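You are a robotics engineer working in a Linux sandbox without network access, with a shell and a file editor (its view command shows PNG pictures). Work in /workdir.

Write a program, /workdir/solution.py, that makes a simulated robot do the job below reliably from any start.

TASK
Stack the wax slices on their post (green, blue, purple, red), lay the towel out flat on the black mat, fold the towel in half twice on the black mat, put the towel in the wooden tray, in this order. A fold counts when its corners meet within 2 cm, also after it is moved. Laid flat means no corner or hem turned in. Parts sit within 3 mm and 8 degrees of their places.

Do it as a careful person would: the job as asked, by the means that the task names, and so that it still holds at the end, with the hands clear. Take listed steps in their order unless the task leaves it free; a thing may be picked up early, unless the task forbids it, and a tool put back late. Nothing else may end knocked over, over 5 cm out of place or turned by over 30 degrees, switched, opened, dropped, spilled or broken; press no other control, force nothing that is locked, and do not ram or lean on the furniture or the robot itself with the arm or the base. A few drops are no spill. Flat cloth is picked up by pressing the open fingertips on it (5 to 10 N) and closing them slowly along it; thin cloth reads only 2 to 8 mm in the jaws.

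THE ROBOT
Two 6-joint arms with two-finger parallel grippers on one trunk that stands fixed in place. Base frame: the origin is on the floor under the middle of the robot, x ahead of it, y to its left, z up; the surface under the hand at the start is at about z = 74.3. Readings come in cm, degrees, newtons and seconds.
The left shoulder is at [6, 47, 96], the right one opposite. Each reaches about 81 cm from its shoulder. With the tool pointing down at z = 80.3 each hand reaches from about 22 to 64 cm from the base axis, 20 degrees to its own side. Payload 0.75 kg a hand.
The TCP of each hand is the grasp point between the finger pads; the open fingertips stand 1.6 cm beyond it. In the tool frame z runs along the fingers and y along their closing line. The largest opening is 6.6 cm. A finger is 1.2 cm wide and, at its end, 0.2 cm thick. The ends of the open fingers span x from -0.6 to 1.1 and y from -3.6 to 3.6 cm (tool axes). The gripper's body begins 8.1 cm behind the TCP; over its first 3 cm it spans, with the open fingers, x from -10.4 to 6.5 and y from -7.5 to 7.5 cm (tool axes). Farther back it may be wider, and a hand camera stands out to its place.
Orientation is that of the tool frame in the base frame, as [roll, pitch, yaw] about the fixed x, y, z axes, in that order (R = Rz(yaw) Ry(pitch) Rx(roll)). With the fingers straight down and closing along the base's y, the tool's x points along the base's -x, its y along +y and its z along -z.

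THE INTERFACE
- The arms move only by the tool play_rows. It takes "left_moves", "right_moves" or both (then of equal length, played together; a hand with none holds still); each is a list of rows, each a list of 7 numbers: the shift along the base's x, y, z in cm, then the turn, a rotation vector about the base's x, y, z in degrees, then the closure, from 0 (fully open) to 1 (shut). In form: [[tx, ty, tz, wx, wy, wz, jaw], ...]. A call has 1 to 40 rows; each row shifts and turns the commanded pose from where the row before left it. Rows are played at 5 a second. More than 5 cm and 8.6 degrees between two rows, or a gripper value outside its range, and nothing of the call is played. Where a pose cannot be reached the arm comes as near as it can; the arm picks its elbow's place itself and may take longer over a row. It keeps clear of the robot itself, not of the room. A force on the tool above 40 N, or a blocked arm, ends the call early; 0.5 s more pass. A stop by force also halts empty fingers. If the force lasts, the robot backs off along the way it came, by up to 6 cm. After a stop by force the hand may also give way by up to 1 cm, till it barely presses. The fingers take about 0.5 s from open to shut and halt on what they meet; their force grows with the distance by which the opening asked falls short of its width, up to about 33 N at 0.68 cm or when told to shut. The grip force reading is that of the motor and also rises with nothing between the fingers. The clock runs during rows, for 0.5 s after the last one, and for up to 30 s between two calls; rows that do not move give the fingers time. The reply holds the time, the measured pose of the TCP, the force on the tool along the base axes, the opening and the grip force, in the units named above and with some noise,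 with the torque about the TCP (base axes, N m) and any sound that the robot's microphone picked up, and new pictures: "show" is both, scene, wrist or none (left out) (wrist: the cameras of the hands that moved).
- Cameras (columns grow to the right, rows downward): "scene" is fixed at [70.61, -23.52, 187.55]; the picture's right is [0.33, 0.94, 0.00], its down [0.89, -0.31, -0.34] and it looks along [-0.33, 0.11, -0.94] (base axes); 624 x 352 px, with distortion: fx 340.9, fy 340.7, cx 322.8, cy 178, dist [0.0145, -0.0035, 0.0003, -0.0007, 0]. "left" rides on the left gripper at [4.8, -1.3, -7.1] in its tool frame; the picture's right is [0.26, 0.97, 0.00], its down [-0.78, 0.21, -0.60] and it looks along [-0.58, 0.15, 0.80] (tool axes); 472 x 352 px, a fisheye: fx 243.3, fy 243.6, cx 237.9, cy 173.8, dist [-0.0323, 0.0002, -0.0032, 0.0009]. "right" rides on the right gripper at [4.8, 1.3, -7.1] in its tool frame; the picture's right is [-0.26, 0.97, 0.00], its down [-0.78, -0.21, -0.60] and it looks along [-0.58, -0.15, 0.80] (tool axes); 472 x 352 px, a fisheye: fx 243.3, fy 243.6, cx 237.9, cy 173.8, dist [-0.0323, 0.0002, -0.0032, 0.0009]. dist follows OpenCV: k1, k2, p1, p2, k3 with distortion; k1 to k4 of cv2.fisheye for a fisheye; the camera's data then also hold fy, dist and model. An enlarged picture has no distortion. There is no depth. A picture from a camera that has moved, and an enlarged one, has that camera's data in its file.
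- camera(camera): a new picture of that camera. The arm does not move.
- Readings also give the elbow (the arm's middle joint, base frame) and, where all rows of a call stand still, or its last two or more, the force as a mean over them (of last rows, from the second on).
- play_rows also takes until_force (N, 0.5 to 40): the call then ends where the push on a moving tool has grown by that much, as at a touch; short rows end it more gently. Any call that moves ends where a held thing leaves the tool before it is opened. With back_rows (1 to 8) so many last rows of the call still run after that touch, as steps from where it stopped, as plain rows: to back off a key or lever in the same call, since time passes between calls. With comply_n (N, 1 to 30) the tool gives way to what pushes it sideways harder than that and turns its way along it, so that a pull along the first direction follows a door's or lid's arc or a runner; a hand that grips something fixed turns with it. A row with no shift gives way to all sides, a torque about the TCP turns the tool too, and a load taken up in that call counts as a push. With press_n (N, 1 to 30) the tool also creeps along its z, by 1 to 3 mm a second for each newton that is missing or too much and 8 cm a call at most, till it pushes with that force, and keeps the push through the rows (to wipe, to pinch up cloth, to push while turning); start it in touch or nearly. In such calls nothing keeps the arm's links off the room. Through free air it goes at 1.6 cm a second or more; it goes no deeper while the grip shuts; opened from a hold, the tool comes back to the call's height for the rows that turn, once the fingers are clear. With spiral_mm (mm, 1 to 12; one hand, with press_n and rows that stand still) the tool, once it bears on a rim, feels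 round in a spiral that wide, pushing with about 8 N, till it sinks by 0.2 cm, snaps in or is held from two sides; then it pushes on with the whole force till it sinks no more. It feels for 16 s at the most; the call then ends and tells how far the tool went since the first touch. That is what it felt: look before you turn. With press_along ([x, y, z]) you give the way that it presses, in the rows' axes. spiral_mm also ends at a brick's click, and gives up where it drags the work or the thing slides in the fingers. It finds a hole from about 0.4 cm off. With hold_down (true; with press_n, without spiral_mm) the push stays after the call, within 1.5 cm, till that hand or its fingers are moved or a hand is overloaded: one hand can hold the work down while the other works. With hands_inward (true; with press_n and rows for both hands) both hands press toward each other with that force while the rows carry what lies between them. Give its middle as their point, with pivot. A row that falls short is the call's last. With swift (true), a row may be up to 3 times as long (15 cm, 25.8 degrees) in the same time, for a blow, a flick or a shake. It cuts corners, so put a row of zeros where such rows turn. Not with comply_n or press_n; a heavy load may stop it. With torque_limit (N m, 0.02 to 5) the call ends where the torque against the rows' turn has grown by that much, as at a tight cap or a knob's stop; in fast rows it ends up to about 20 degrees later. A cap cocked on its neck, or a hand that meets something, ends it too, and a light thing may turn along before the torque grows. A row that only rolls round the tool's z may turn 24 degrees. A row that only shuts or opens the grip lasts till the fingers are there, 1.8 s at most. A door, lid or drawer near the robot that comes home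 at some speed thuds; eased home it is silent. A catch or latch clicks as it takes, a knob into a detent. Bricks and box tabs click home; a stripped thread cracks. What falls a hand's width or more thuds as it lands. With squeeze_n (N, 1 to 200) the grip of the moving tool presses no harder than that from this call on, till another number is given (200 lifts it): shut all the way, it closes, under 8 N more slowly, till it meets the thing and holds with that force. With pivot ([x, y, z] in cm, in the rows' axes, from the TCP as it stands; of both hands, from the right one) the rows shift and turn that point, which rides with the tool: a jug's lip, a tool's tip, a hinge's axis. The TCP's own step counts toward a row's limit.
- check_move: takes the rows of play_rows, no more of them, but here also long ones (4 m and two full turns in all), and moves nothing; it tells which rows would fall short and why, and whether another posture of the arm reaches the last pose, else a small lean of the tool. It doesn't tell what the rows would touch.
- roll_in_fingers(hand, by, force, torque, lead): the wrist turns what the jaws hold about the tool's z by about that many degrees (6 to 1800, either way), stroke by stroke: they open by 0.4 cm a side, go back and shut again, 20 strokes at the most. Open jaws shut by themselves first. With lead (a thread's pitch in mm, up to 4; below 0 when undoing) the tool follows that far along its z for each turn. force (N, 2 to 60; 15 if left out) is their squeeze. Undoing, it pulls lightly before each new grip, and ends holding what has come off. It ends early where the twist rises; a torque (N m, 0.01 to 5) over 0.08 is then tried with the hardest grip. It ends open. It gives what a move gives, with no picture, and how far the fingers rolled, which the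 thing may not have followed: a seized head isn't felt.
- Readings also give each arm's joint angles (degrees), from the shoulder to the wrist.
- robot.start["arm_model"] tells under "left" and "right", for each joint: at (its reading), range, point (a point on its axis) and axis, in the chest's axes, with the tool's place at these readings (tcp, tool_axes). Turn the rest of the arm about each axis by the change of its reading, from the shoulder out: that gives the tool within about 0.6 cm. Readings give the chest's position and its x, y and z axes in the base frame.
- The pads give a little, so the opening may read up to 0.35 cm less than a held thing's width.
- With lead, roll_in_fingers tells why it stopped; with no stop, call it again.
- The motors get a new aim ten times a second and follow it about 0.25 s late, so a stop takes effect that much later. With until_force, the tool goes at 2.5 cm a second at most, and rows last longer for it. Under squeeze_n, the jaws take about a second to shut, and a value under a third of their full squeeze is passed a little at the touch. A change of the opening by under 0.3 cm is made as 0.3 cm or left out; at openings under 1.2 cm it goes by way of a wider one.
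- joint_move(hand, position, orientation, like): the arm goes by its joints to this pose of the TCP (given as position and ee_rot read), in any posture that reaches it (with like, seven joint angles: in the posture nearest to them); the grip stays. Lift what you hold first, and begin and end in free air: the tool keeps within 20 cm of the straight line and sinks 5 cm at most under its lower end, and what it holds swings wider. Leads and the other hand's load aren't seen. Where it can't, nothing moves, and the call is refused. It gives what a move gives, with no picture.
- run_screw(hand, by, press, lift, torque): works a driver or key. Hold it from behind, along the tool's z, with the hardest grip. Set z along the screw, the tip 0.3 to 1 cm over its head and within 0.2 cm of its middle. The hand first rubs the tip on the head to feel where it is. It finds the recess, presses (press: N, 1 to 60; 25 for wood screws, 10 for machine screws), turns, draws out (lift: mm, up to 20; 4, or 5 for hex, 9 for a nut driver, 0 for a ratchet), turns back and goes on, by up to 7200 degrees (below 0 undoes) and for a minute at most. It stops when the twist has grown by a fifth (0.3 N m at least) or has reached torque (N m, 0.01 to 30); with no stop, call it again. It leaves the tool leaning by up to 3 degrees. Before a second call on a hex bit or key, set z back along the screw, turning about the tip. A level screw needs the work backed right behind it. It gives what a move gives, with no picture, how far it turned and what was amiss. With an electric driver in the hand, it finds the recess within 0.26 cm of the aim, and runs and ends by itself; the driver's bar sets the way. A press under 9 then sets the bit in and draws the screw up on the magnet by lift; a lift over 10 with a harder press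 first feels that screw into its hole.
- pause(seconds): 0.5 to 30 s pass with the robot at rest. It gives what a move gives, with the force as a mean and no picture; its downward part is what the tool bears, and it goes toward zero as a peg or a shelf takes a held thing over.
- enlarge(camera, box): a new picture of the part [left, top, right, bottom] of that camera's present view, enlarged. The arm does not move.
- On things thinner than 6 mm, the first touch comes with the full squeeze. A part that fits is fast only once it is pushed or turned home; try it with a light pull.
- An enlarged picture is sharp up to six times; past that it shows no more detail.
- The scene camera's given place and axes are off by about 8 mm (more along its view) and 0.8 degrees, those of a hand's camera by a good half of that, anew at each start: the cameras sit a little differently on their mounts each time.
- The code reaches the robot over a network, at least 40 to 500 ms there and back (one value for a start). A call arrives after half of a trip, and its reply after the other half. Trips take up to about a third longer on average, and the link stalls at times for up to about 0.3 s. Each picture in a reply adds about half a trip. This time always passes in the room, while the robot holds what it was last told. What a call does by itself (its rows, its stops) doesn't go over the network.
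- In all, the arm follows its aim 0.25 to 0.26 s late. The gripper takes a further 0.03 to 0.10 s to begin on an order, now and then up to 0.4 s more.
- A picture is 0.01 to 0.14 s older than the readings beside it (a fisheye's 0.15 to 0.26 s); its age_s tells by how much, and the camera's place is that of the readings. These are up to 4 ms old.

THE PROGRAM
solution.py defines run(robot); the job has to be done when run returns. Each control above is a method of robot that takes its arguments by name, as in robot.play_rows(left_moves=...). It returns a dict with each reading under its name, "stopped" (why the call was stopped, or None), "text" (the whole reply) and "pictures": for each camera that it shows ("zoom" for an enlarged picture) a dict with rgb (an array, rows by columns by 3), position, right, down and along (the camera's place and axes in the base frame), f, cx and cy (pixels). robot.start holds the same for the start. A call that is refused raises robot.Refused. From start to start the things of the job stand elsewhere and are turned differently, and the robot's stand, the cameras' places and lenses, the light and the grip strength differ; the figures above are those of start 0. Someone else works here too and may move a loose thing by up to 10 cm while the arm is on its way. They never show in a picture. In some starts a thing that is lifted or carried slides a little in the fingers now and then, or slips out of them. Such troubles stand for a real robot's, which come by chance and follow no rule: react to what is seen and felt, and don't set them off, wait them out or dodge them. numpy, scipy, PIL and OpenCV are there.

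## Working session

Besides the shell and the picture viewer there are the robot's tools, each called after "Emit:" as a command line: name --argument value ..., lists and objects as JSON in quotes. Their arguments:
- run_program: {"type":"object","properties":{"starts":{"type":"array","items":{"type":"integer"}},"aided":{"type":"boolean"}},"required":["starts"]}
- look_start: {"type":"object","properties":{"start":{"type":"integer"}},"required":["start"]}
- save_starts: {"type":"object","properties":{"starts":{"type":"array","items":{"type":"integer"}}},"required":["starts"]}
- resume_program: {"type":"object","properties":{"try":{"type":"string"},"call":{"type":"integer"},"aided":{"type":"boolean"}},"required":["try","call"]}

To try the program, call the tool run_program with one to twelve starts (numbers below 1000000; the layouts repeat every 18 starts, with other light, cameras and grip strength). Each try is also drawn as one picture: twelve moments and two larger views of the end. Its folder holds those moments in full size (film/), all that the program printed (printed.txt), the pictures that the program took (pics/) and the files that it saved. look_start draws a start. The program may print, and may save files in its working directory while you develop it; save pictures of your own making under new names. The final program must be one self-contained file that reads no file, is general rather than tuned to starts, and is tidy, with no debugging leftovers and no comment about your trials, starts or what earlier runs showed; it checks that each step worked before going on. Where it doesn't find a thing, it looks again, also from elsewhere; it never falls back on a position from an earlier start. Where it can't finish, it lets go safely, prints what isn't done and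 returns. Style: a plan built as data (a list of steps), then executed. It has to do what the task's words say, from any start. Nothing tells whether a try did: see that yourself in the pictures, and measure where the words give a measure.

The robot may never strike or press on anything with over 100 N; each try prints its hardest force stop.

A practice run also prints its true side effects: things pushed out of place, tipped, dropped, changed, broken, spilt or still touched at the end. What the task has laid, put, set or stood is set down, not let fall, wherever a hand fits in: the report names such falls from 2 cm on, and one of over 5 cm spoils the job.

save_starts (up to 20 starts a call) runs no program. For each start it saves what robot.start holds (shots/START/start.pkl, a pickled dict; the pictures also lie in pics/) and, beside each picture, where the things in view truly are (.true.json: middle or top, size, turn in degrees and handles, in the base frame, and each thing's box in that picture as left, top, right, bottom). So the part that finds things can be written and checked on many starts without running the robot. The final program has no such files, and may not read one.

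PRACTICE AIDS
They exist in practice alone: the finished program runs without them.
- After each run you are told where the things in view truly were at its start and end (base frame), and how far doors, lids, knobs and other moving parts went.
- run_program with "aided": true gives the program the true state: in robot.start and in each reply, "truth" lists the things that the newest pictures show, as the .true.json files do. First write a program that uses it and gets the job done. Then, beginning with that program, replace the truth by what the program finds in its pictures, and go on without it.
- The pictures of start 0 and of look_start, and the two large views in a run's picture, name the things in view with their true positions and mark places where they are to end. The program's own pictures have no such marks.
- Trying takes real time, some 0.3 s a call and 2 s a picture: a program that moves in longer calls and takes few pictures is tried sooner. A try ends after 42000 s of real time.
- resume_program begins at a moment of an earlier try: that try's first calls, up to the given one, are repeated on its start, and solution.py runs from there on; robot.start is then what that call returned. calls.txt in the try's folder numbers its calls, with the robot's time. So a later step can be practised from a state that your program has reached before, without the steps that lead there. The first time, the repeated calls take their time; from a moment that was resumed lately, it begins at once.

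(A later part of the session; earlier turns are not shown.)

```bash
cd /workdir; cat src/a_geom.py src/b_arms.py
```

```text
import copy
import itertools
import math
from collections import namedtuple

import cv2
import numpy as np
from scipy import ndimage
from scipy.optimize import least_squares
from scipy.spatial.transform import Rotation

UP = np.array([0.0, 0.0, 1.0])


# ---------------------------------------------------------------- geometry

def unit(v):
    v = np.asarray(v, float)
    return v / max(np.linalg.norm(v), 1e-9)


def length(v):
    return float(np.linalg.norm(v))


def at_height(p, z):
    return np.array([p[0], p[1], z], float)


def heading(degrees):
    return np.array([math.cos(math.radians(degrees)), math.sin(math.radians(degrees))])


def bearing(v):
    return math.degrees(math.atan2(v[1], v[0]))


def wrap(degrees, period=360.0):
    return (degrees + period / 2) % period - period / 2


def turn(vector):
    """Rotation matrix of a rotation vector in degrees."""
    return Rotation.from_rotvec(np.asarray(vector, float), degrees=True).as_matrix()


def turn_vector(matrix):
    return Rotation.from_matrix(matrix).as_rotvec(degrees=True)


class View:
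    """A picture with its camera; axes holds right, down and along as columns."""

    def __init__(self, picture):
        self.rgb = np.asarray(picture["rgb"], np.uint8)
        self.position = np.array(picture["position"], float)
        axes = np.column_stack([picture["right"], picture["down"], picture["along"]])
        self.axes = Rotation.from_matrix(axes).as_matrix()
        self.focal = np.array([picture["f"], picture.get("fy", picture["f"])], float)
        self.centre = np.array([picture["cx"], picture["cy"]], float)
        self.model = picture.get("model")
        self.dist = np.array(picture.get("dist", []), float)

    def project(self, points):
        """Pixels of base-frame points."""
        p = (np.asarray(points, float) - self.position) @ self.axes
        if self.model == "fisheye":
            r = np.maximum(np.hypot(p[..., 0], p[..., 1]), 1e-9)
            t = np.arctan2(r, p[..., 2])
            bent = t * (1 + sum(k * t ** (2 * i + 2) for i, k in enumerate(self.dist)))
            xy = p[..., :2] * (bent / r)[..., None]
        else:
            xy = p[..., :2] / np.maximum(p[..., 2:], 1e-3)
            if self.dist.size:
                k1, k2, p1, p2, k3 = self.dist
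                x, y = np.moveaxis(np.clip(xy, -1.6, 1.6), -1, 0)
                s = x * x + y * y
                gain = 1 + s * (k1 + s * (k2 + s * k3))
                xy = np.stack([x * gain + 2 * p1 * x * y + p2 * (s + 2 * x * x),
                               y * gain + p1 * (s + 2 * y * y) + 2 * p2 * x * y], -1)
        return xy * self.focal + self.centre

    def rays(self, pixels):
        """Unit directions in the base frame through pixels."""
        pixels = np.asarray(pixels, float)
        xy = ((pixels - self.centre) / self.focal).reshape(-1, 2)
        if self.model == "fisheye":
            bent = np.maximum(np.hypot(*xy.T), 1e-9)
            t = bent.copy()
            for _ in range(8):
                t = bent / (1 + sum(k * t ** (2 * i + 2) for i, k in enumerate(self.dist)))
            d = np.column_stack([xy * (np.sin(t) / bent)[:, None], np.cos(t)])
        else:
            if self.dist.size:
                xy = cv2.undistortPoints(xy[:, None], np.eye(3), self.dist)[:, 0]
            d = np.column_stack([xy, np.ones(len(xy))])
            d /= np.linalg.norm(d, axis=1, keepdims=True)
        return (d @ self.axes.T).reshape(pixels.shape[:-1] + (3,))

    def on_level(self, pixels, z):
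        """Where the rays through pixels meet the level plane at height z."""
        d = self.rays(pixels)
        return self.position + d * ((z - self.position[2]) / np.minimum(d[..., 2:], -1e-3))

    def moved(self, change):
        """The same picture with its camera shifted (cm) and turned (degrees) by change[:3], change[3:]."""
        view = copy.copy(self)
        view.position, view.axes = self.position + change[:3], turn(change[3:]) @ self.axes
        return view


def sample(image, pixels):
    """Image values at a two-dimensional array of pixels; zero outside the image."""
    return cv2.remap(image, np.asarray(pixels, np.float32), None, cv2.INTER_LINEAR)


class TopView:
    """A picture redrawn on a level plane: rows run along the base's x, columns along its y."""

    def __init__(self, view, low, high, z, cell):
        self.low, self.z, self.cell = np.array(low[:2], float), z, cell
        x, y = np.meshgrid(np.arange(low[0], high[0], cell), np.arange(low[1], high[1], cell), indexing="ij")
        self.xy = np.stack([x, y], -1)
        self.pixels = view.project(np.stack([x, y, np.full_like(x, z)], -1))
        self.rgb = sample(view.rgb, self.pixels)
        self.seen = sample(np.ones(view.rgb.shape[:2], np.float32), self.pixels) > 0.99


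class Rectangle:
    """A level rectangle; size[0] is measured along the bearing `yaw`."""

    def __init__(self, middle, size, yaw):
        self.middle, self.size, self.yaw = np.array(middle[:2], float), np.array(size, float), yaw
        self.axes = np.array([heading(yaw), heading(yaw + 90)])
        self.corners = self.point(np.array([[-1, -1], [1, -1], [1, 1], [-1, 1]]) * self.size / 2)

    def point(self, local):
        return self.middle + np.asarray(local, float) @ self.axes

    def local(self, points):
        return (np.asarray(points, float)[..., :2] - self.middle) @ self.axes.T

    def outside(self, points):
        """How far points lie outside the rectangle; below zero inside."""
        return (np.abs(self.local(points)) - self.size / 2).max(-1)


# ---------------------------------------------------------------- arms

FULL_OPENING = 6.6
FINGERTIPS = np.array([0.3, 0.0, 1.6])      # the middle between the fingertips, in the tool frame
HAND_BOXES = np.array([[[-1.2, -3.5, -4.0], [1.2, 3.5, 0.0]],          # from FINGERTIPS, in the tool frame
                       [[-2.8, -5.5, -9.7], [2.8, 5.5, -4.0]],
                       [[-10.7, -7.5, -15.0], [6.5, 7.5, -8.7]]])
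MAX_ROWS = 40


def tool_axes(facing, lean=0.0):
    """Fingers down, closing square to the bearing `facing`, their tips swung toward it by `lean`."""
    return turn(UP * facing) @ turn([0, -lean, 0]) @ np.diag([-1.0, 1.0, -1.0])


class Pose:
    """Place of the middle between the fingertips, axes of the tool and opening of the jaws."""

    def __init__(self, place, axes, opening):
        self.place, self.axes, self.opening = np.array(place, float), axes, opening

    @property
    def tcp(self):
        return self.place - self.axes @ FINGERTIPS

    @property
    def facing(self):
        return bearing(self.axes[:, 1]) - 90

    def but(self, place=None, axes=None, opening=None, shift=(0, 0, 0)):
        return Pose((self.place if place is None else np.array(place, float)) + shift,
                    self.axes if axes is None else axes,
                    self.opening if opening is None else opening)

    def moved(self, change):
        return self.but(shift=change[:3], axes=turn(change[3:]) @ self.axes)

    def tipped(self, toward, angle):
        """The pose with the fingers swung toward a level direction."""
        return self.but(axes=turn(angle * np.cross(at_height(toward, 0), UP)) @ self.axes)

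    def backed(self, distance):
        return self.but(shift=-distance * self.axes[:, 2])

    def clearance(self, points):
        """The least distance from the hand to any of the points."""
        local = ((points - self.place) @ self.axes)[:, None]
        return np.maximum(HAND_BOXES[:, 0] - local, local - HAND_BOXES[:, 1]).max(-1).min()

    def change_from(self, other):
        return np.r_[self.place - other.place, turn_vector(self.axes @ other.axes.T)]


class Arm:
    """One arm: its build, the errors of its readings, and what it was last told."""

    def __init__(self, name, start):
        self.name, self.side = name, 1 if name == "left" else -1
        model = start["arm_model"][name]
        points = np.array(model["point"], float)
        self.shoulder = points[1] + start["chest position"]
        self.upper, self.fore = length(points[3] - points[1]), length(points[5] - points[3])
        self.tool = length(model["tcp"] - points[5])
        self.joint_errors, self.camera_error = np.zeros(6), np.zeros(3)
        self.update(start)
        camera = View(start["pictures"][name])
        self.camera_place = (camera.position - self.reading.place) @ self.reading.axes
        self.camera_axes = self.reading.axes.T @ camera.axes
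        self.command = self.reading.but(opening=FULL_OPENING)

    def update(self, reply):
        axes = Rotation.from_euler("xyz", reply[self.name + "_ee_rot"], degrees=True).as_matrix()
        self.reading = Pose(reply[self.name + "_position"] + axes @ FINGERTIPS, axes,
                            reply[self.name + "_opening"])
        self.force = np.array(reply[self.name + "_wrist_force"], float)

    @property
    def pose(self):
        """Where the fingertips are."""
        return self.to_true(self.reading)

    @property
    def aim(self):
        """Where the fingertips were told to be."""
        return self.to_true(self.command)

    def take_up_lag(self):
        """Counts further moves from where the hand has really got to."""
        self.command = self.reading.but(opening=self.command.opening)

    def to_true(self, pose):
        return pose.moved(self.jacobian(pose) @ self.joint_errors)

    def to_reading(self, pose):
        guess = pose.moved(-self.jacobian(pose) @ self.joint_errors)
        return pose.moved(-self.jacobian(guess) @ self.joint_errors)

    def outward(self, place):
        """Bearing from the shoulder to a place."""
        return bearing(np.asarray(place[:2]) - self.shoulder[:2])

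    def roll(self, pose):
        """About what the last joint reads in a pose."""
        return wrap(pose.facing - self.outward(pose.place))

    def wrist(self, pose):
        return pose.tcp - self.tool * pose.axes[:, 2]

    def spare_reach(self, pose):
        """How much farther from the shoulder the wrist could go at its height."""
        reach = self.wrist(pose) - self.shoulder
        lowest = math.radians(10)
        if reach[2] > (self.upper + self.fore) * math.sin(lowest):
            limit = math.sqrt(max((self.upper + self.fore) ** 2 - reach[2] ** 2, 0))
        else:
            drop = self.upper * math.sin(lowest) - reach[2]
            limit = self.upper * math.cos(lowest) + math.sqrt(max(self.fore ** 2 - drop ** 2, 0))
        return limit - length(reach[:2])

    def reaching(self, place, opening, facing=None, lean=0.0, most=90.0, spare=2.5):
        """The pose at a place with the least lean, from `lean` up, that the arm reaches with ease."""
        facing = self.outward(place) if facing is None else facing
        poses = [Pose(place, tool_axes(facing, a), opening) for a in np.arange(lean, max(most, lean) + 1, 2.0)]
        return next((pose for pose in poses if self.spare_reach(pose) >= spare),
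                    max(poses, key=self.spare_reach))

    def within_reach(self, pose):
        """The pose, tipped away from the shoulder as far as it takes to reach it."""
        tipped = (pose.tipped(heading(self.outward(pose.place)), angle) for angle in range(0, 42, 2))
        return next((other for other in tipped if self.spare_reach(other) >= 0.5), pose)

    def viewing(self, point, distance, swing=0.0, least=0):
        """A pose in which the hand's camera has a point at that distance in the free part of its picture."""
        for lean in range(least, 70, 2):
            axes = tool_axes(self.outward(point) + swing, lean)
            pose = Pose(point - axes @ (self.camera_place + distance * unit([-0.22, 0, 1])), axes, FULL_OPENING)
            if self.spare_reach(pose) >= 3:
                break
        return pose

    def jacobian(self, pose):
        """Shift (cm) and turn (degrees) of the fingertips for one degree of each joint."""
        wrist = self.wrist(pose)
        reach = wrist - self.shoulder
        out, span = unit(at_height(reach, 0)), length(reach)
        spread = (self.upper ** 2 + span ** 2 - self.fore ** 2) / (2 * self.upper * span)
        rise = math.asin(reach[2] / span) + math.acos(np.clip(spread, -1, 1))
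        elbow = self.shoulder + self.upper * (math.cos(rise) * out + math.sin(rise) * UP)
        across, forearm, along = np.cross(UP, out), unit(wrist - elbow), pose.axes[:, 2]
        axes = np.array([UP, across, across, forearm, unit(np.cross(forearm, along) + 0.05 * across), along])
        points = np.array([self.shoulder, self.shoulder, elbow, wrist, wrist, wrist])
        return np.vstack([np.radians(np.cross(axes, pose.place - points)).T, axes.T])

    def reading_at(self, view):
        """The reading of the fingertips that belongs to an uncorrected picture of the hand's camera."""
        axes = view.axes @ self.camera_axes.T
        return Pose(view.position - axes @ self.camera_place, axes, self.reading.opening)

    def camera_at(self, view, pose):
        """A picture with its camera put where it is when the fingertips have the given pose."""
        view = copy.copy(view)
        view.position = pose.place + pose.axes @ (self.camera_place + self.camera_error)
        view.axes = pose.axes @ self.camera_axes
        return view


class Leg:
    """A straight move between two poses that turns the wrist the way its range allows."""

    def __init__(self, arm, start, end):
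        self.start, self.end = start, end
        self.spin = UP * (arm.roll(end) - arm.roll(start) + arm.outward(end.place) - arm.outward(start.place))
        self.tip = turn_vector(turn(-self.spin) @ end.axes @ start.axes.T)

    def rows(self, step, spin):
        return max(math.ceil(max(length(self.end.place - self.start.place) / step,
                                 length(self.spin + self.tip) / spin) - 0.01), 1)

    def at(self, part):
        return self.end.but(shift=(part - 1) * (self.end.place - self.start.place),
                            axes=turn(part * self.spin) @ turn(part * self.tip) @ self.start.axes)


class Rig:
    """The robot: plays waypoints as rows and takes pictures with corrected cameras."""

    def __init__(self, robot):
        self.robot = robot
        self.arms = self.left, self.right = Arm("left", robot.start), Arm("right", robot.start)
        self.lenses = {name: View(picture) for name, picture in robot.start["pictures"].items()}
        self.scene_error = np.zeros(6)
        self.mat = None
        self.obstacles = {}

    def follow(self, paths, step=4.0, spin=7.5, **options):
        """Moves arms through equally long lists of poses; returns why it stopped early, or None."""
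        tracks = {arm: [arm.aim] for arm in paths}
        for goals in zip(*paths.values()):
            legs = [Leg(arm, tracks[arm][-1], arm.within_reach(goal)) for arm, goal in zip(paths, goals)]
            count = max(leg.rows(step, spin) for leg in legs)
            for track, leg in zip(tracks.values(), legs):
                track += [leg.at(row / count) for row in range(1, count + 1)]
        for first in range(1, len(track), MAX_ROWS):
            stopped = self.play({arm: [arm.to_reading(pose) for pose in track[first:first + MAX_ROWS]]
                                 for arm, track in tracks.items()}, **options)
            if stopped:
                return stopped
        return None

    def clearance(self, pose):
        return min((pose.clearance(points) for points in self.obstacles.values()), default=math.inf)

    def go(self, arm, *poses, **options):
        return self.follow({arm: poses}, **options)

    def play(self, commands, **options):
        rows = {}
        for arm, poses in commands.items():
            rows[arm.name + "_moves"] = [
                [*map(float, b.tcp - a.tcp), *map(float, b.change_from(a)[3:]),
                 float(np.clip(1 - b.opening / FULL_OPENING, 0, 1))]
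                for a, b in zip([arm.command, *poses], poses)]
        reply = self.robot.play_rows(**rows, **options)
        self.reply = reply
        stopped = reply["stopped"] or ("out of reach" if "out of reach" in reply["text"] else None)
        for arm in self.arms:
            arm.update(reply)
        for arm, poses in commands.items():
            arm.command = arm.reading.but(opening=poses[-1].opening) if stopped else poses[-1]
        return stopped

    def look(self, arm=None, at=None):
        """A picture of an arm's camera or the scene camera, enlarged round the points `at` if given."""
        name = arm.name if arm else "scene"
        if at is None:
            view = View(self.robot.camera(camera=name)["pictures"][name])
        else:
            lens = self.lenses[name]
            lens = arm.camera_at(lens, arm.pose) if arm else lens.moved(self.scene_error)
            pixels, size = lens.project(np.reshape(at, (-1, 3))), np.array(lens.rgb.shape[1::-1])
            low = np.clip(pixels.min(0), 0, size - 40)
            box = [*map(int, low), *map(int, np.clip(pixels.max(0), low + 40, size))]
            view = View(self.robot.enlarge(camera=name, box=box)["pictures"]["zoom"])
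        if arm is None:
            return view.moved(self.scene_error)
        arm.reading = arm.reading_at(view)
        return arm.camera_at(view, arm.pose)
```

```bash
cd /workdir; cat src/c_calib.py src/e_outline.py
```

```text
# ---------------------------------------------------------------- the mat and the calibration on it

MAT_TOP = 74.3
TABLE_TOP = 74.0
MAT_SIZE = (44.0, 45.0)
FINGER_APEXES = np.array([[0.5, -3.35, 0.0], [0.5, 3.35, 0.0]])     # from FINGERTIPS, jaws open


class Failure(Exception):
    """A step cannot be finished."""


def brightness(rgb):
    return rgb.astype(np.float32).mean(-1)


def find_mat(view):
    """The dark rectangle of the mat's size that has bright table along all its edges, or None."""
    cell, band = 0.5, 1.5
    top = TopView(view, (0, -70), (110, 70), MAT_TOP, cell)
    shade = np.log(brightness(top.rgb) + 10)
    grid = np.stack(np.meshgrid(*[np.arange(-70, 71) * cell] * 2, indexing="ij"), -1)
    best, mat = 0.25, None
    for yaw in range(-42, 45, 3):
        shape = Rectangle((0, 0), MAT_SIZE, yaw)
        away, local = shape.outside(grid), shape.local(grid) / MAT_SIZE
        contrasts = []
        for normal in ([1, 0], [-1, 0], [0, 1], [0, -1]):
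            edge = (local @ normal >= np.abs(local).max(-1)) & (np.abs(away) < band)
            outer, inner = edge & (away > 0), edge & (away <= 0)
            kernel = np.float32(outer / outer.sum() - inner / inner.sum())
            contrasts.append(np.minimum(cv2.filter2D(shade, -1, kernel), 0.8))
        score = (np.mean(contrasts, 0) + np.sort(contrasts, 0)[1]) / 2
        if score.max() > best:
            best, mat = score.max(), Rectangle(top.xy.reshape(-1, 2)[score.argmax()], MAT_SIZE, yaw)
    return mat


def align_with_mat(view, mat, reaches, doubt):
    """The change of a camera's pose that lays the mat's edges onto its picture, or None."""
    grey = brightness(view.rgb)
    spots = np.linspace(0.03, 0.97, 60)[:, None]
    ends = list(zip(mat.corners, np.roll(mat.corners, -1, 0)))
    points = np.array([at_height(p, MAT_TOP) for a, b in ends for p in a + spots * (b - a)])
    along = np.repeat([at_height(unit(b - a), 0) for a, b in ends], len(spots), 0)
    inside = [[at_height(mat.point((x, y)), MAT_TOP) for x in range(-15, 16, 2)] for y in range(-15, 16, 2)]
    black = max(np.percentile(sample(grey, view.project(inside)), 75), 5)
    change = np.zeros(6)
    for reach in reaches:
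        now = view.moved(change)
        pixels = now.project(points)
        normal = (now.project(points + 0.1 * along) - pixels)[:, ::-1] * [-1, 1]
        normal /= np.maximum(np.linalg.norm(normal, axis=1, keepdims=True), 1e-9)
        steps = np.arange(-reach, reach + 0.1, 0.25)

        def shade(offset):
            return sample(grey, pixels[:, None] + (steps + offset)[:, None] * normal[:, None]) / black

        is_edge = (np.abs(shade(-2.5) - 1) < 0.35) & (np.abs(shade(-6) - 1) < 0.35) & (shade(2.5) > 1.45)
        rise = (shade(0.75) - shade(-0.75)) * is_edge
        good = rise.max(1) > 0.15
        found = (pixels + steps[rise.argmax(1), None] * normal)[good]

        def misfit(x):
            return np.r_[((view.moved(x).project(points[good]) - found) * normal[good]).sum(1),
                         0.4 * x / np.repeat(doubt, 3)]

        change = least_squares(misfit, change, loss="cauchy", f_scale=max(reach / 10, 0.4)).x
    fitting = np.flatnonzero(good)[np.abs(misfit(change)[:-6]) < 0.7]
    return change if np.sort(np.bincount(fitting // len(spots), minlength=4))[1] >= 12 else None


def camera_error_from_fingers(view, pose):
    """How far a hand's camera sits off its given place, from the open fingertips seen against the mat."""
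    apexes = pose.place + FINGER_APEXES @ pose.axes.T
    grey = cv2.GaussianBlur(brightness(view.rgb), (0, 0), 0.8)
    window = np.stack(np.meshgrid(np.arange(-40, 40, 0.25), np.arange(-45, 55, 0.25)), -1)
    found = []
    for pixel in view.project(apexes):
        patch = sample(grey, pixel + window)
        blobs, _ = ndimage.label(patch < 0.72 * np.median(patch[:160]))
        from_below = np.bincount(blobs[-20:].ravel(), minlength=2)[1:]
        finger = (pixel + window)[blobs == from_below.argmax() + 1]
        if from_below.max() == 0:
            return None
        found.append(finger[finger[:, 1] <= finger[:, 1].min() + 0.5].mean(0) - [0, 1])
    fit = least_squares(lambda x: (view.project(apexes - pose.axes @ x) - found).ravel(), np.zeros(3))
    return fit.x if np.abs(fit.fun).max() < 1.5 and length(fit.x) < 2.2 else None


def fit_joint_errors(mat, sightings):
    """Sets the arms' joint errors from (arm, reading, pose seen) triples; returns the mat as they see it."""
    arms = list(dict.fromkeys(arm for arm, _, _ in sightings))

    def misfit(x):
        shift, spin, errors = at_height(x, 0), x[2] * UP, x[3:].reshape(-1, 6)
        rows = [x[:3] / [1.5, 1.5, 0.7], (errors / [1.0, 0.7, 1.0, 3.0, 2.0, 2.5]).ravel()]
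        for arm, reading, seen in sightings:
            lever = seen.place - at_height(mat.middle, 0)
            error = seen.change_from(reading) + np.r_[shift + np.cross(np.radians(spin), lever), spin]
            rows.append((arm.jacobian(reading) @ errors[arms.index(arm)] - error) / np.repeat([0.3, 0.6], 3))
        return np.concatenate(rows)

    x = least_squares(misfit, np.zeros(3 + 6 * len(arms)), loss="soft_l1", f_scale=2.0).x
    for arm, errors in zip(arms, x[3:].reshape(-1, 6)):
        arm.joint_errors = errors
    return Rectangle(mat.middle + x[:2], MAT_SIZE, mat.yaw + x[2])


def rest_pose(arm):
    """Beside the table's near edge, out of the scene camera's way."""
    return arm.reaching(arm.shoulder + [23, 14 if arm.side > 0 else 5, 4], FULL_OPENING)


def calibrate(rig):
    """Finds the mat, and on it the errors of the cameras and the joints."""
    rig.follow({arm: [rest_pose(arm)] for arm in rig.arms})
    scene = rig.look()
    mat = find_mat(scene)
    if mat is None:
        raise Failure("the black mat is not to be seen")
    sightings = []
    for arm in rig.arms:
        out = heading(arm.outward(mat.middle))
        shots = []
        for back, height, lean, swing in ((12, 25, 0, 0), (9, 20, 20, 15), (17, 15, 0, -10), (19, 24, 0, 10)):
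            place = at_height(mat.middle - back * out, MAT_TOP + height)
            paths = {other: [rest_pose(other)] for other in rig.arms}
            paths[arm] = [arm.reaching(place, FULL_OPENING, bearing(out) + swing, lean)]
            rig.follow({a: [p[0].but(shift=2 * UP), p[0], p[0], p[0]] for a, p in paths.items()})
            shots.append((rig.look(arm), arm.reading))
        errors = [e for e in (camera_error_from_fingers(*shot) for shot in shots) if e is not None]
        if errors:
            arm.camera_error = np.median(errors, 0)
        for view, reading in shots:
            view = arm.camera_at(view, reading)
            change = align_with_mat(view, mat, (40, 25, 12, 5, 3), (1.5, 6.0))
            if change is not None:
                view = view.moved(change)
                seen = arm.reading_at(view)
                sightings.append((arm, reading, seen.but(shift=-seen.axes @ arm.camera_error)))
    rig.mat = fit_joint_errors(mat, sightings)
    change = align_with_mat(scene, rig.mat, (12, 5, 3), (0.7, 0.5))
    if change is not None:
        rig.scene_error = change


# ---------------------------------------------------------------- seeing the towel and the tray

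TOWEL_LENGTH, TOWEL_WIDTH = 36.0, 28.0
CLOTH_TOP = MAT_TOP + 0.4
TRAY_FLOOR, TRAY_RIM = 74.5, 76.4


def yellowness(rgb):
    """About 0.5 on the towel, 0.3 on wood and 0 on what is grey."""
    red, green, blue = cv2.split(cv2.GaussianBlur(rgb.astype(np.float32), (0, 0), 0.8))
    return (np.minimum(red, green) - blue) / (np.maximum(red, green) + 4)


def largest_outline(top, mask, side=4.8):
    """The outline, as base x and y, of the largest patch of a top view's mask, or None."""
    mask = cv2.morphologyEx(np.uint8(mask), cv2.MORPH_OPEN, np.ones((3, 3), np.uint8))
    contours, _ = cv2.findContours(mask, cv2.RETR_EXTERNAL, cv2.CHAIN_APPROX_NONE)
    contour = max(contours, key=cv2.contourArea, default=None)
    if contour is None or cv2.contourArea(contour) * top.cell ** 2 < 15:
        return None
    return Outline(top.low + top.cell * contour[:, 0, ::-1], side)


def fit_line(points):
    """Middle, direction and scatter of points along a line."""
    middle = points.mean(0)
    _, spread, (along, _) = np.linalg.svd(points - middle, full_matrices=False)
    return middle, along * math.copysign(1, along @ (points[-1] - points[0])), spread[1] / len(points) ** 0.5


class Corner:
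    """A tip of an outline; neatness is near 1 where it is sharp and square, with straight sides."""

    def __init__(self, sides):
        self.place = sides[0][0]
        lines = [fit_line(side[4:]) for side in sides]
        self.edges = [along for _, along, _ in lines]
        self.inward = unit(sum(self.edges))
        self.angle = math.degrees(math.acos(np.clip(self.edges[0] @ self.edges[1], -1, 1)))
        self.neatness = 0.0
        if 50 < self.angle < 130:
            reach = np.linalg.solve(np.column_stack(self.edges) * [1, -1], lines[1][0] - lines[0][0])
            meeting = lines[0][0] + reach[0] * self.edges[0]
            blunt = np.linalg.norm(np.vstack(sides) - meeting, axis=1).min()
            self.neatness = math.exp(-((self.angle - 87) / 18) ** 2 - (blunt / 0.9) ** 2
                                     - (max(scatter for _, _, scatter in lines) / 0.22) ** 2)
            if blunt < 0.6:
                self.place = meeting


class Outline:
    """A closed outline on a level plane, with its tips and the smallest rectangle round it."""

    STEP = 0.15

    def __init__(self, points, side):
        points = ndimage.gaussian_filter1d(points, 1.0, axis=0, mode="wrap")
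        run = np.r_[0, np.cumsum(np.linalg.norm(np.diff(points, axis=0), axis=1))]
        self.points = np.column_stack([np.interp(np.arange(0, run[-1], self.STEP), run, c) for c in points.T])
        self.area = cv2.contourArea(np.float32(self.points))
        middle, size, yaw = cv2.minAreaRect(np.float32(self.points))
        self.box = Rectangle(middle, sorted(size)[::-1], wrap(yaw + 90 * (size[1] > size[0]), 180))
        ahead, behind = (np.roll(self.points, n, 0) - self.points for n in (-14, 14))
        bend = wrap(np.degrees(np.arctan2(*ahead.T) - np.arctan2(*-behind.T)))
        bend *= np.sign(bend.sum())
        tips = np.flatnonzero((bend > 30) & (bend == ndimage.maximum_filter1d(bend, 31, mode="wrap")))
        steps = np.arange(round(side / self.STEP))
        self.corners = [Corner([self.points.take(i + way * steps, 0, mode="wrap") for way in (-1, 1)]) for i in tips]

    def corner_like(self, tip, inward, within):
        """The place of the nearest corner to `tip` that points the same way, or None."""
        places = [c.place for c in self.corners if length(c.place - tip) < within and c.inward @ inward > 0.75]
        return min(places, key=lambda place: length(place - tip), default=None)

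    def edge_like(self, spot, inward, within):
        """Where a line through `spot` enters the outline, or None if that is not near the spot."""
        along, across = ((self.points - spot) @ [[inward[0], -inward[1]], [inward[1], inward[0]]]).T
        depths = along[(np.abs(across) < 0.6) & (np.abs(along) < within)]
        return spot + np.percentile(depths, 25) * inward if depths.size else None


def towel_in(view, low, high, z, cell=0.15, side=4.8):
    top = TopView(view, low, high, z, cell)
    return largest_outline(top, (sample(yellowness(view.rgb), top.pixels) > 0.385) & (top.rgb[..., 0] > 70), side)


def tray_in(view, mat):
    top = TopView(view, mat.middle + [-40, -68], mat.middle + [35, -10], TRAY_RIM, 0.25)
    shade = sample(yellowness(view.rgb), top.pixels)
    towel = ndimage.binary_dilation(shade > 0.385, iterations=3)
    return largest_outline(top, (shade > 0.22) & ~towel & top.seen)
```

```bash
cd /workdir; cat src/f_towel.py
```

```text
# ---------------------------------------------------------------- handling cloth

TOUCH = 0.3         # how much higher than the surface the fingertips read when they stand on it

# how far inside the border the inner finger lands, opening, tilt toward the cloth, thickness under the lower finger
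Style = namedtuple("Style", "bite opening tilt thickness")
ONE_LAYER = Style(3.1, 3.8, 0.0, 0.25)
CORNER = ONE_LAYER
TWO_LAYERS = Style(3.8, 5.0, 18.0, 0.0)
FOUR_LAYERS = Style(4.0, 6.2, 30.0, 0.0)


def holds_cloth(arm):
    return arm.command.opening == 0 and 0.06 < arm.reading.opening


def park(rig):
    """Takes both hands up and out of the scene camera's way."""
    rig.follow({arm: [arm.aim.but(place=at_height(arm.aim.place, max(arm.aim.place[2], 89))), rest_pose(arm)]
                for arm in rig.arms}, step=4.5)


def look_at_mat(rig):
    """The outline of the towel on and round the mat, or None."""
    low, high = rig.mat.middle - 29, rig.mat.middle + 29
    view = rig.look(at=[at_height(corner, MAT_TOP) for corner in Rectangle(rig.mat.middle, (48, 52), 0).corners])
    return towel_in(view, low, high, CLOTH_TOP)


class Pinch:
    """How an arm best pinches the cloth at a spot of its border; pose is None where it cannot."""

    def __init__(self, rig, arm, spot, inward, facing, style=ONE_LAYER):
        self.arm, self.spot, self.inward, self.style = arm, spot, inward, style
        self.cost, self.pose, self.along = math.inf, None, inward
        half = style.opening / 2 * heading(style.tilt)
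        for way, skew in itertools.product((-90, 90), range(-60, 61, 10) if style in (ONE_LAYER, CORNER) else (-10, 0, 10)):
            along = heading(bearing(inward) + skew)
            place = at_height(spot + style.bite * unit(inward + 0.6 * along) - half[0] * along,
                              MAT_TOP + TOUCH + style.thickness + half[1])
            pose = arm.reaching(place, style.opening, bearing(along) + way, most=42).tipped(along, style.tilt)
            cost = (skew / 45) ** 2 + (wrap(pose.facing - facing) / 150) ** 2 + 2 * (1 + pose.axes[2, 2])
            if (cost < self.cost and arm.spare_reach(pose) > 0.8 and abs(arm.roll(pose)) < 150
                    and min(rig.clearance(pose.backed(d)) for d in (0, 4, 8)) > 1.5):
                self.cost, self.pose, self.along = cost, pose, along

    def correct(self, view):
        """Moves the pinch to where the hand's camera sees the spot; tells whether it is still there."""
        towel = towel_in(view, self.spot - 8, self.spot + 8, CLOTH_TOP, 0.08, 2.7)
        spot = towel and (towel.corner_like if self.style in (ONE_LAYER, CORNER) else towel.edge_like)(self.spot, self.inward, 2.5)
        print("CORRECT", self.arm.name, self.spot, spot)
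        if spot is not None:
            self.spot, self.pose = spot, self.pose.but(shift=at_height(spot - self.spot, 0))
        return spot is not None or bool(towel and towel.edge_like(self.spot, self.inward, 2.0) is not None)


def hover(rig, poses, height=8.0):
    """Brings the hands to rest over their poses, coming from above."""
    rig.follow({arm: [pose.backed(height).but(shift=lift * UP) for lift in (5, 0, 0)]
                for arm, pose in poses.items()}, step=4.5)
    for arm in poses:
        arm.take_up_lag()


def touch_down(rig, poses):
    """Sets the open fingertips down with a light push."""
    rig.follow({arm: [pose.but(shift=1.8 * UP)] * 2 for arm, pose in poses.items()}, step=2.5)
    for arm in poses:
        arm.take_up_lag()
    rig.follow({arm: [pose.but(shift=-0.6 * UP)] for arm, pose in poses.items()}, step=1.2)


def shut_and_lift(rig, slides, press=5):
    """Shuts the fingers on the cloth while each hand slides as given; tells whether all hold it when lifted."""
    paths = {arm: [arm.aim] * 2 + [arm.aim.but(opening=0, shift=part * slide) for part in (0.3, 0.6, 0.85, 1, 1)]
             for arm, slide in slides.items()}
    rig.follow(paths, press_n=press, press_along=[0, 0, -1], squeeze_n=30)
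    rig.follow({arm: [arm.aim.but(shift=4.5 * UP)] for arm in slides}, step=1.5)
    for arm in slides:
        arm.take_up_lag()
    return all(holds_cloth(arm) for arm in slides)


def pick(rig, *pinches):
    """Makes the pinches, and notes in each where it holds the cloth; tells whether all hold."""
    hover(rig, {pinch.arm: pinch.pose for pinch in pinches})
    if not all(pinch.correct(rig.look(pinch.arm)) for pinch in pinches):
        return False
    touch_down(rig, {pinch.arm: pinch.pose for pinch in pinches})
    slides = {}
    for pinch in pinches:
        half = pinch.style.opening / 2 * heading(pinch.style.tilt)
        pinch.hold = pinch.arm.pose.place[:2] + half[0] * pinch.along
        print("HOLD", pinch.hold - pinch.spot)
        slides[pinch.arm] = at_height((1.0 if pinch.style.tilt else 0.6) * half[0] * pinch.along, -half[1])
    return shut_and_lift(rig, slides, PRESS2 if pinch.style.tilt else 5)


def release_pose(rig, arm, place, facing, inward):
    """The pose at a place in which held cloth best leans outward, so that its border falls that way."""
    def cost(lean, tilt):
        pose = poses[lean, tilt]
        room = min(rig.clearance(pose.backed(d)) for d in (0, 5))
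        return (((35 - tilt) / 20) ** 2 + (lean / 25) ** 2
                + 10 * max(0.8 - arm.spare_reach(pose), 0) + 10 * max(1.5 - room, 0))

    poses = {(lean, tilt): Pose(place, tool_axes(facing, lean), 0).tipped(inward, tilt)
             for lean in range(-40, 41, 8) for tilt in range(35, -36, -7)}
    return poses[min(poses, key=lambda angles: cost(*angles))]


def set_down(rig, poses):
    """Lowers held cloth onto the poses and lets go; the lower finger keeps its height as it opens."""
    for arm in poses:
        arm.take_up_lag()
    rig.follow({arm: [pose, pose] for arm, pose in poses.items()}, step=1.3)
    paths = {arm: [pose.but(opening=opening, shift=(0.5 + opening / 2 * abs(pose.axes[2, 1])) * UP)
                   for opening in (1.8, 3.4, 5.0, FULL_OPENING, FULL_OPENING)] for arm, pose in poses.items()}
    rig.follow({arm: [*path, path[-1].backed(3), path[-1].backed(4).but(shift=5 * UP)]
                for arm, path in paths.items()}, step=2)


def let_go(rig):
    """Lowers what the hands hold to the table and opens them."""
    for arm in rig.arms:
        if holds_cloth(arm):
            rig.go(arm, arm.reaching(at_height(arm.pose.place, CLOTH_TOP + 3), 0, arm.pose.facing, most=45), step=3)
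    rig.follow({arm: [arm.aim.but(opening=FULL_OPENING)] * 2 for arm in rig.arms})
    park(rig)


# ---------------------------------------------------------------- laying the towel flat

def near_edge(rig):
    return rig.mat.middle[0] - MAT_SIZE[0] / 2


def middle_line(rig):
    """The y, as nearly between the arms as can be, on which the towel's length fits on the mat."""
    return np.clip(-10, rig.mat.middle[1] - 2.2, rig.mat.middle[1] + 2.2)


def pick_from_heap(rig, attempt):
    """Pinches the towel where it lies bunched, near its border; returns the arm that holds it, or None."""
    heap = towel_in(rig.look(), (10, -70), (100, 90), 76.5, 0.4)
    if heap is None:
        raise Failure("the towel is not to be seen")
    arm = rig.left if heap.box.middle[1] > 0 else rig.right
    rig.go(arm, arm.viewing(at_height(heap.box.middle, 76.5), 36), step=4.5)
    rig.go(arm, arm.aim)
    heap = towel_in(rig.look(arm), heap.box.middle - 28, heap.box.middle + 28, 76.5, 0.2)
    if heap is None:
        return None
    inner = Rectangle(heap.box.middle, np.maximum(heap.box.size - 6.5 - 0.6 * attempt, 0.5), heap.box.yaw)
    spot = min(inner.corners, key=lambda corner: length(corner - arm.shoulder[:2]))
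    pose = arm.reaching(at_height(spot, CLOTH_TOP), 3.8, bearing(inner.middle - spot), most=30)
    hover(rig, {arm: pose})
    touch_down(rig, {arm: pose})
    return arm if shut_and_lift(rig, {arm: np.zeros(3)}, press=6) else None


def trail(rig, arm):
    """Lets the towel hang from one hand and draws it over the mat, so that its lowest corner trails."""
    here, near = arm.pose.place, near_edge(rig)
    start = np.array([near + 7, -arm.side * 17 + 0.3 * rig.mat.middle[1], MAT_TOP + 45])
    end = np.array([near + 21, arm.side * 17 + 0.6 * rig.mat.middle[1], MAT_TOP + 15])
    way = [arm.reaching(at_height(here, 98), 0, lean=20), arm.reaching(at_height(here, 126), 0, lean=50),
           arm.reaching([min(here[0], near + 26), rig.mat.middle[1] / 2, 125], 0, lean=50),
           *[arm.reaching(start, 0, lean=40)] * 3, arm.reaching(end, 0, lean=20)]
    return None if rig.go(arm, *way, step=3.8) else unit((end - start)[:2])


def pick_tail(rig, arm, drawn):
    """Pinches the trailing end of the towel."""
    for _ in range(3):
        towel = look_at_mat(rig)
        if towel is None or not towel.corners:
            return False
        pinches = {corner: Pinch(rig, arm, corner.place, corner.inward, -arm.side * 20) for corner in towel.corners}
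        pinch = pinches[min(pinches, key=lambda c: pinches[c].cost + c.place @ drawn - 5 * c.neatness)]
        if pinch.pose is None:
            return False
        if pick(rig, pinch):
            return True
        rig.go(arm, arm.aim.but(shift=8 * UP), rest_pose(arm))
    return False


def pair_merit(a, b):
    """How likely two tips are the ends of one of the towel's edges, best of a long one."""
    span, way = length(b.place - a.place), unit(b.place - a.place)
    merit = 1.2 * math.exp(-((span - TOWEL_LENGTH + 1) / 6) ** 2) + span / 100
    for corner, toward in ((a, way), (b, -way)):
        off = min(abs(wrap(bearing(edge) - bearing(toward))) for edge in corner.edges)
        merit += corner.neatness * (0.6 + math.exp(-(off / 22) ** 2)) + (150 - corner.angle) / 300
    return merit


def choose_pair(rig, towel):
    """Pinch poses for both hands at the two most promising tips of the towel, or None."""
    best, choice = -math.inf, None
    for a in towel.corners:
        for b in towel.corners:
            across = a.place - b.place
            if length(across) < 20 or abs(wrap(bearing(across) - 90)) > 100 or pair_merit(a, b) < best:
                continue
            pinches = [Pinch(rig, arm, corner.place, corner.inward, bearing(across) - 90 - arm.side * 80)
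                       for arm, corner in zip(rig.arms, (a, b))]
            merit = pair_merit(a, b) - 0.12 * sum(pinch.cost for pinch in pinches)
            if merit > best:
                best, choice = merit, pinches
    return choice


def abreast(rig, waypoints):
    """Paths of both hands through (x, height over the mat, distance between the hands, turn toward each other)."""
    return {arm: [arm.reaching([x, middle_line(rig) + arm.side * span / 2, MAT_TOP + height], 0, -arm.side * facing,
                               lean=min(height, 20)) for x, height, span, facing in waypoints] for arm in rig.arms}


def hand_span(rig):
    return length(rig.left.pose.place - rig.right.pose.place)


def stretch_and_lay(rig):
    """Holds the towel up between both hands, draws it taut and drags it onto the mat."""
    near, span = near_edge(rig), max(hand_span(rig) - 4, 17)
    x = np.clip((rig.left.pose.place[0] + rig.right.pose.place[0]) / 2, near + 6, near + 18)
    rig.follow({arm: [arm.aim.but(shift=5 * UP), *path] for arm, path in
                abreast(rig, [(x, 30, span - 1, 80), (near + 3, 35, span - 1, 80), (near + 3, 35, span + 1, 80)]).items()})
    rig.follow(abreast(rig, [(near + 3, 35, 43, 80)]), step=0.5, until_force=6)
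    span = hand_span(rig)
    print("TAUT", span)
    hang = TOWEL_LENGTH if span < 29.5 else TOWEL_WIDTH
    span, end = min(span - 0.5, 37), near + hang + 1.2
    rig.follow(abreast(rig, [(near - 6, hang + 3, span, 80), (near - 6, hang, span, 80), (near + 7, hang - 9, span, 75),
                             (end - 7, 7, span, 55), (end - 1.5, 3, span, 45)]), step=3)
    set_down(rig, {arm: release_pose(rig, arm, pose.place, pose.facing, heading(-arm.side * 135))
                   for arm, (pose,) in abreast(rig, [(end, 1.1, span, 45)]).items()})


def lies_flat(rig, towel):
    """Whether the outline is the whole towel's, with four square corners, all on the mat."""
    corners = [corner for corner in towel.corners if corner.neatness > 0.2]
    print("FLAT?", towel.box.size, towel.box.yaw, towel.area, [(c.place, round(c.neatness, 2)) for c in towel.corners])
    return (len(corners) == 4 and towel.area > 0.935 * TOWEL_LENGTH * TOWEL_WIDTH and abs(towel.box.yaw) > 75
            and rig.mat.outside(towel.points).max() < 0)


def lay_flat(rig):
    misses = 0
    for _ in range(9):
        park(rig)
        towel = look_at_mat(rig)
        if towel and lies_flat(rig, towel):
            return towel
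        pair = towel and rig.mat.outside(towel.box.middle) < 0 and choose_pair(rig, towel)
        if pair:
            held = pick(rig, *pair)
        else:
            arm = pick_from_heap(rig, misses)
            misses += arm is None
            drawn = arm and trail(rig, arm)
            held = drawn is not None and pick_tail(rig, rig.arms[arm is rig.left], drawn)
        if held:
            stretch_and_lay(rig)
        else:
            let_go(rig)
    raise Failure("the towel does not lie flat")


# ---------------------------------------------------------------- folding

def own_corners(towel):
    """The tips at the corners of a rectangular outline along y: far right, far left, near left, near right."""
    box = Rectangle(towel.box.middle, towel.box.size, 90 + wrap(towel.box.yaw - 90, 180))
    return [min(towel.corners, key=lambda tip: length(tip.place - corner)) for corner in box.corners]


def mirrored(offset, inward, onto):
    """What becomes of an offset from a corner when the corner is turned over onto another."""
    return length(offset) * heading(bearing(onto) + bearing(inward) - bearing(offset))


def first_fold(rig, towel):
    far_right, far_left, near_left, near_right = own_corners(towel)
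    targets = {Pinch(rig, arm, a.place, a.inward, -arm.side * 45, CORNER): b
               for arm, a, b in ((rig.left, far_left, near_left), (rig.right, far_right, near_right))}
    if not all(pinch.pose for pinch in targets) or not pick(rig, *targets):
        return False
    span = hand_span(rig)

    def goals(places):
        left, right = (place + 0.9 * mirrored(pinch.hold - pinch.spot, pinch.inward, target.inward)
                       for place, (pinch, target) in zip(places, targets.items()))
        right = left + unit(right - left) * min(length(right - left) - 1.0, span - 0.3)
        poses = {}
        for place, (pinch, target) in zip((left, right), targets.items()):
            inward = mirrored(pinch.along, pinch.inward, target.inward)
            facing = bearing(inward) + bearing(pinch.along) - pinch.pose.facing
            poses[pinch.arm] = release_pose(rig, pinch.arm, at_height(place, MAT_TOP + 1.6), facing, inward)
        return poses

    places = [target.place + [0.6, 0] for target in targets.values()]
    rig.follow({arm: [Leg(arm, arm.aim, goal).at(part).but(shift=height * UP)
                      for part, height in ((0.2, 4), (0.5, 8), (0.75, 5.5), (0.88, 2.5), (0.88, 2.5))]
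                for arm, goal in goals(places).items()}, step=2)
    for i, (pinch, target) in enumerate(targets.items()):
        below = towel_in(rig.look(pinch.arm), target.place - 8, target.place + 8, CLOTH_TOP, 0.08, 2.2)
        seen = below and below.corner_like(target.place, target.inward, 2.0)
        print("TARGET", target.place, seen)
        if seen is not None:
            places[i] = seen
    set_down(rig, goals(places))
    return True


def second_fold(rig, towel):
    arm = rig.right
    far_right, far_left, near_left, near_right = (corner.place for corner in own_corners(towel))
    start, goal = (far_right + near_right) / 2, (far_left + near_left) / 2
    way = unit(goal - start)
    pinch = Pinch(rig, arm, start, way, 0, TWO_LAYERS)
    if pinch.pose is None or not pick(rig, pinch):
        return False
    rig.look(arm)
    pose = Pose(pinch.pose.place, tool_axes(pinch.pose.facing), 0)
    drag = next(d for d in range(30) if arm.spare_reach(pose.but(place=at_height(goal - (3 + d) * way, CLOTH_TOP))) > -3)
    print("DRAG", drag)
    if drag:
        rig.go(arm, arm.aim.but(place=at_height(start - (drag - 4.5) * way, MAT_TOP + 4.5)), step=2)
        goal = goal - drag * way
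        towel = look_at_mat(rig)
        goal = np.mean([min((c.place for c in towel.corners), key=lambda p: length(p - corner + drag * way))
                        for corner in (far_left, near_left)], 0)
    rig.go(arm, *[pose.but(place=at_height(goal - back * way, MAT_TOP + height))
                  for back, height in ((27, 10), (18, 13), (11, 9.5), (7, 5.5), (7, 5.5))], step=2)
    below = towel_in(rig.look(arm), goal - 10, goal + 10, CLOTH_TOP, 0.08, 2.2)
    seen = below and below.edge_like(goal, -way, 2.5)
    print("TARGET", goal, seen)
    goal = (goal if seen is None else seen) + 0.8 * mirrored(pinch.hold - pinch.spot, way, -way)
    set_down(rig, {arm: pose.but(place=at_height(goal, MAT_TOP + 2.3))}, {arm: way})
    return True


def put_in_tray(rig, towel):
    arm = rig.right
    tray = tray_in(rig.look(), rig.mat).box
    far_right, far_left, near_left, near_right = (corner.place for corner in own_corners(towel))
    closed, loose = (far_right + near_right) / 2, (far_left + near_left) / 2
    pinch = Pinch(rig, arm, closed, unit(loose - closed), 0, FOUR_LAYERS)
    if pinch.pose is None or not pick(rig, pinch):
        return False
    rig.look(arm)
    way = heading(tray.yaw + 180)
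    rig.go(arm, arm.aim.but(place=at_height(0.65 * closed + 0.35 * loose, MAT_TOP + 11)),
           arm.reaching(at_height(0.3 * closed + 0.7 * loose, MAT_TOP + 22), 0, 0), step=2.5)
    rig.look(arm)
    rig.go(arm, *[arm.reaching(at_height(tray.middle + s * way, TRAY_FLOOR + height), 0, tray.yaw - 90).tipped(-way, tilt)
                  for s, height, tilt in ((START, 22, 0), (START, 17, 0), (START / 2 + 1.5, 10.5, 10), (2, 6, 25), (4.5, 4, 30))], step=2.2)
    rig.look(arm)
    set_down(rig, {arm: arm.aim.but(place=at_height(tray.middle + 6 * way, TRAY_FLOOR + 2.2))}, {arm: 0 * way})
    return True
```

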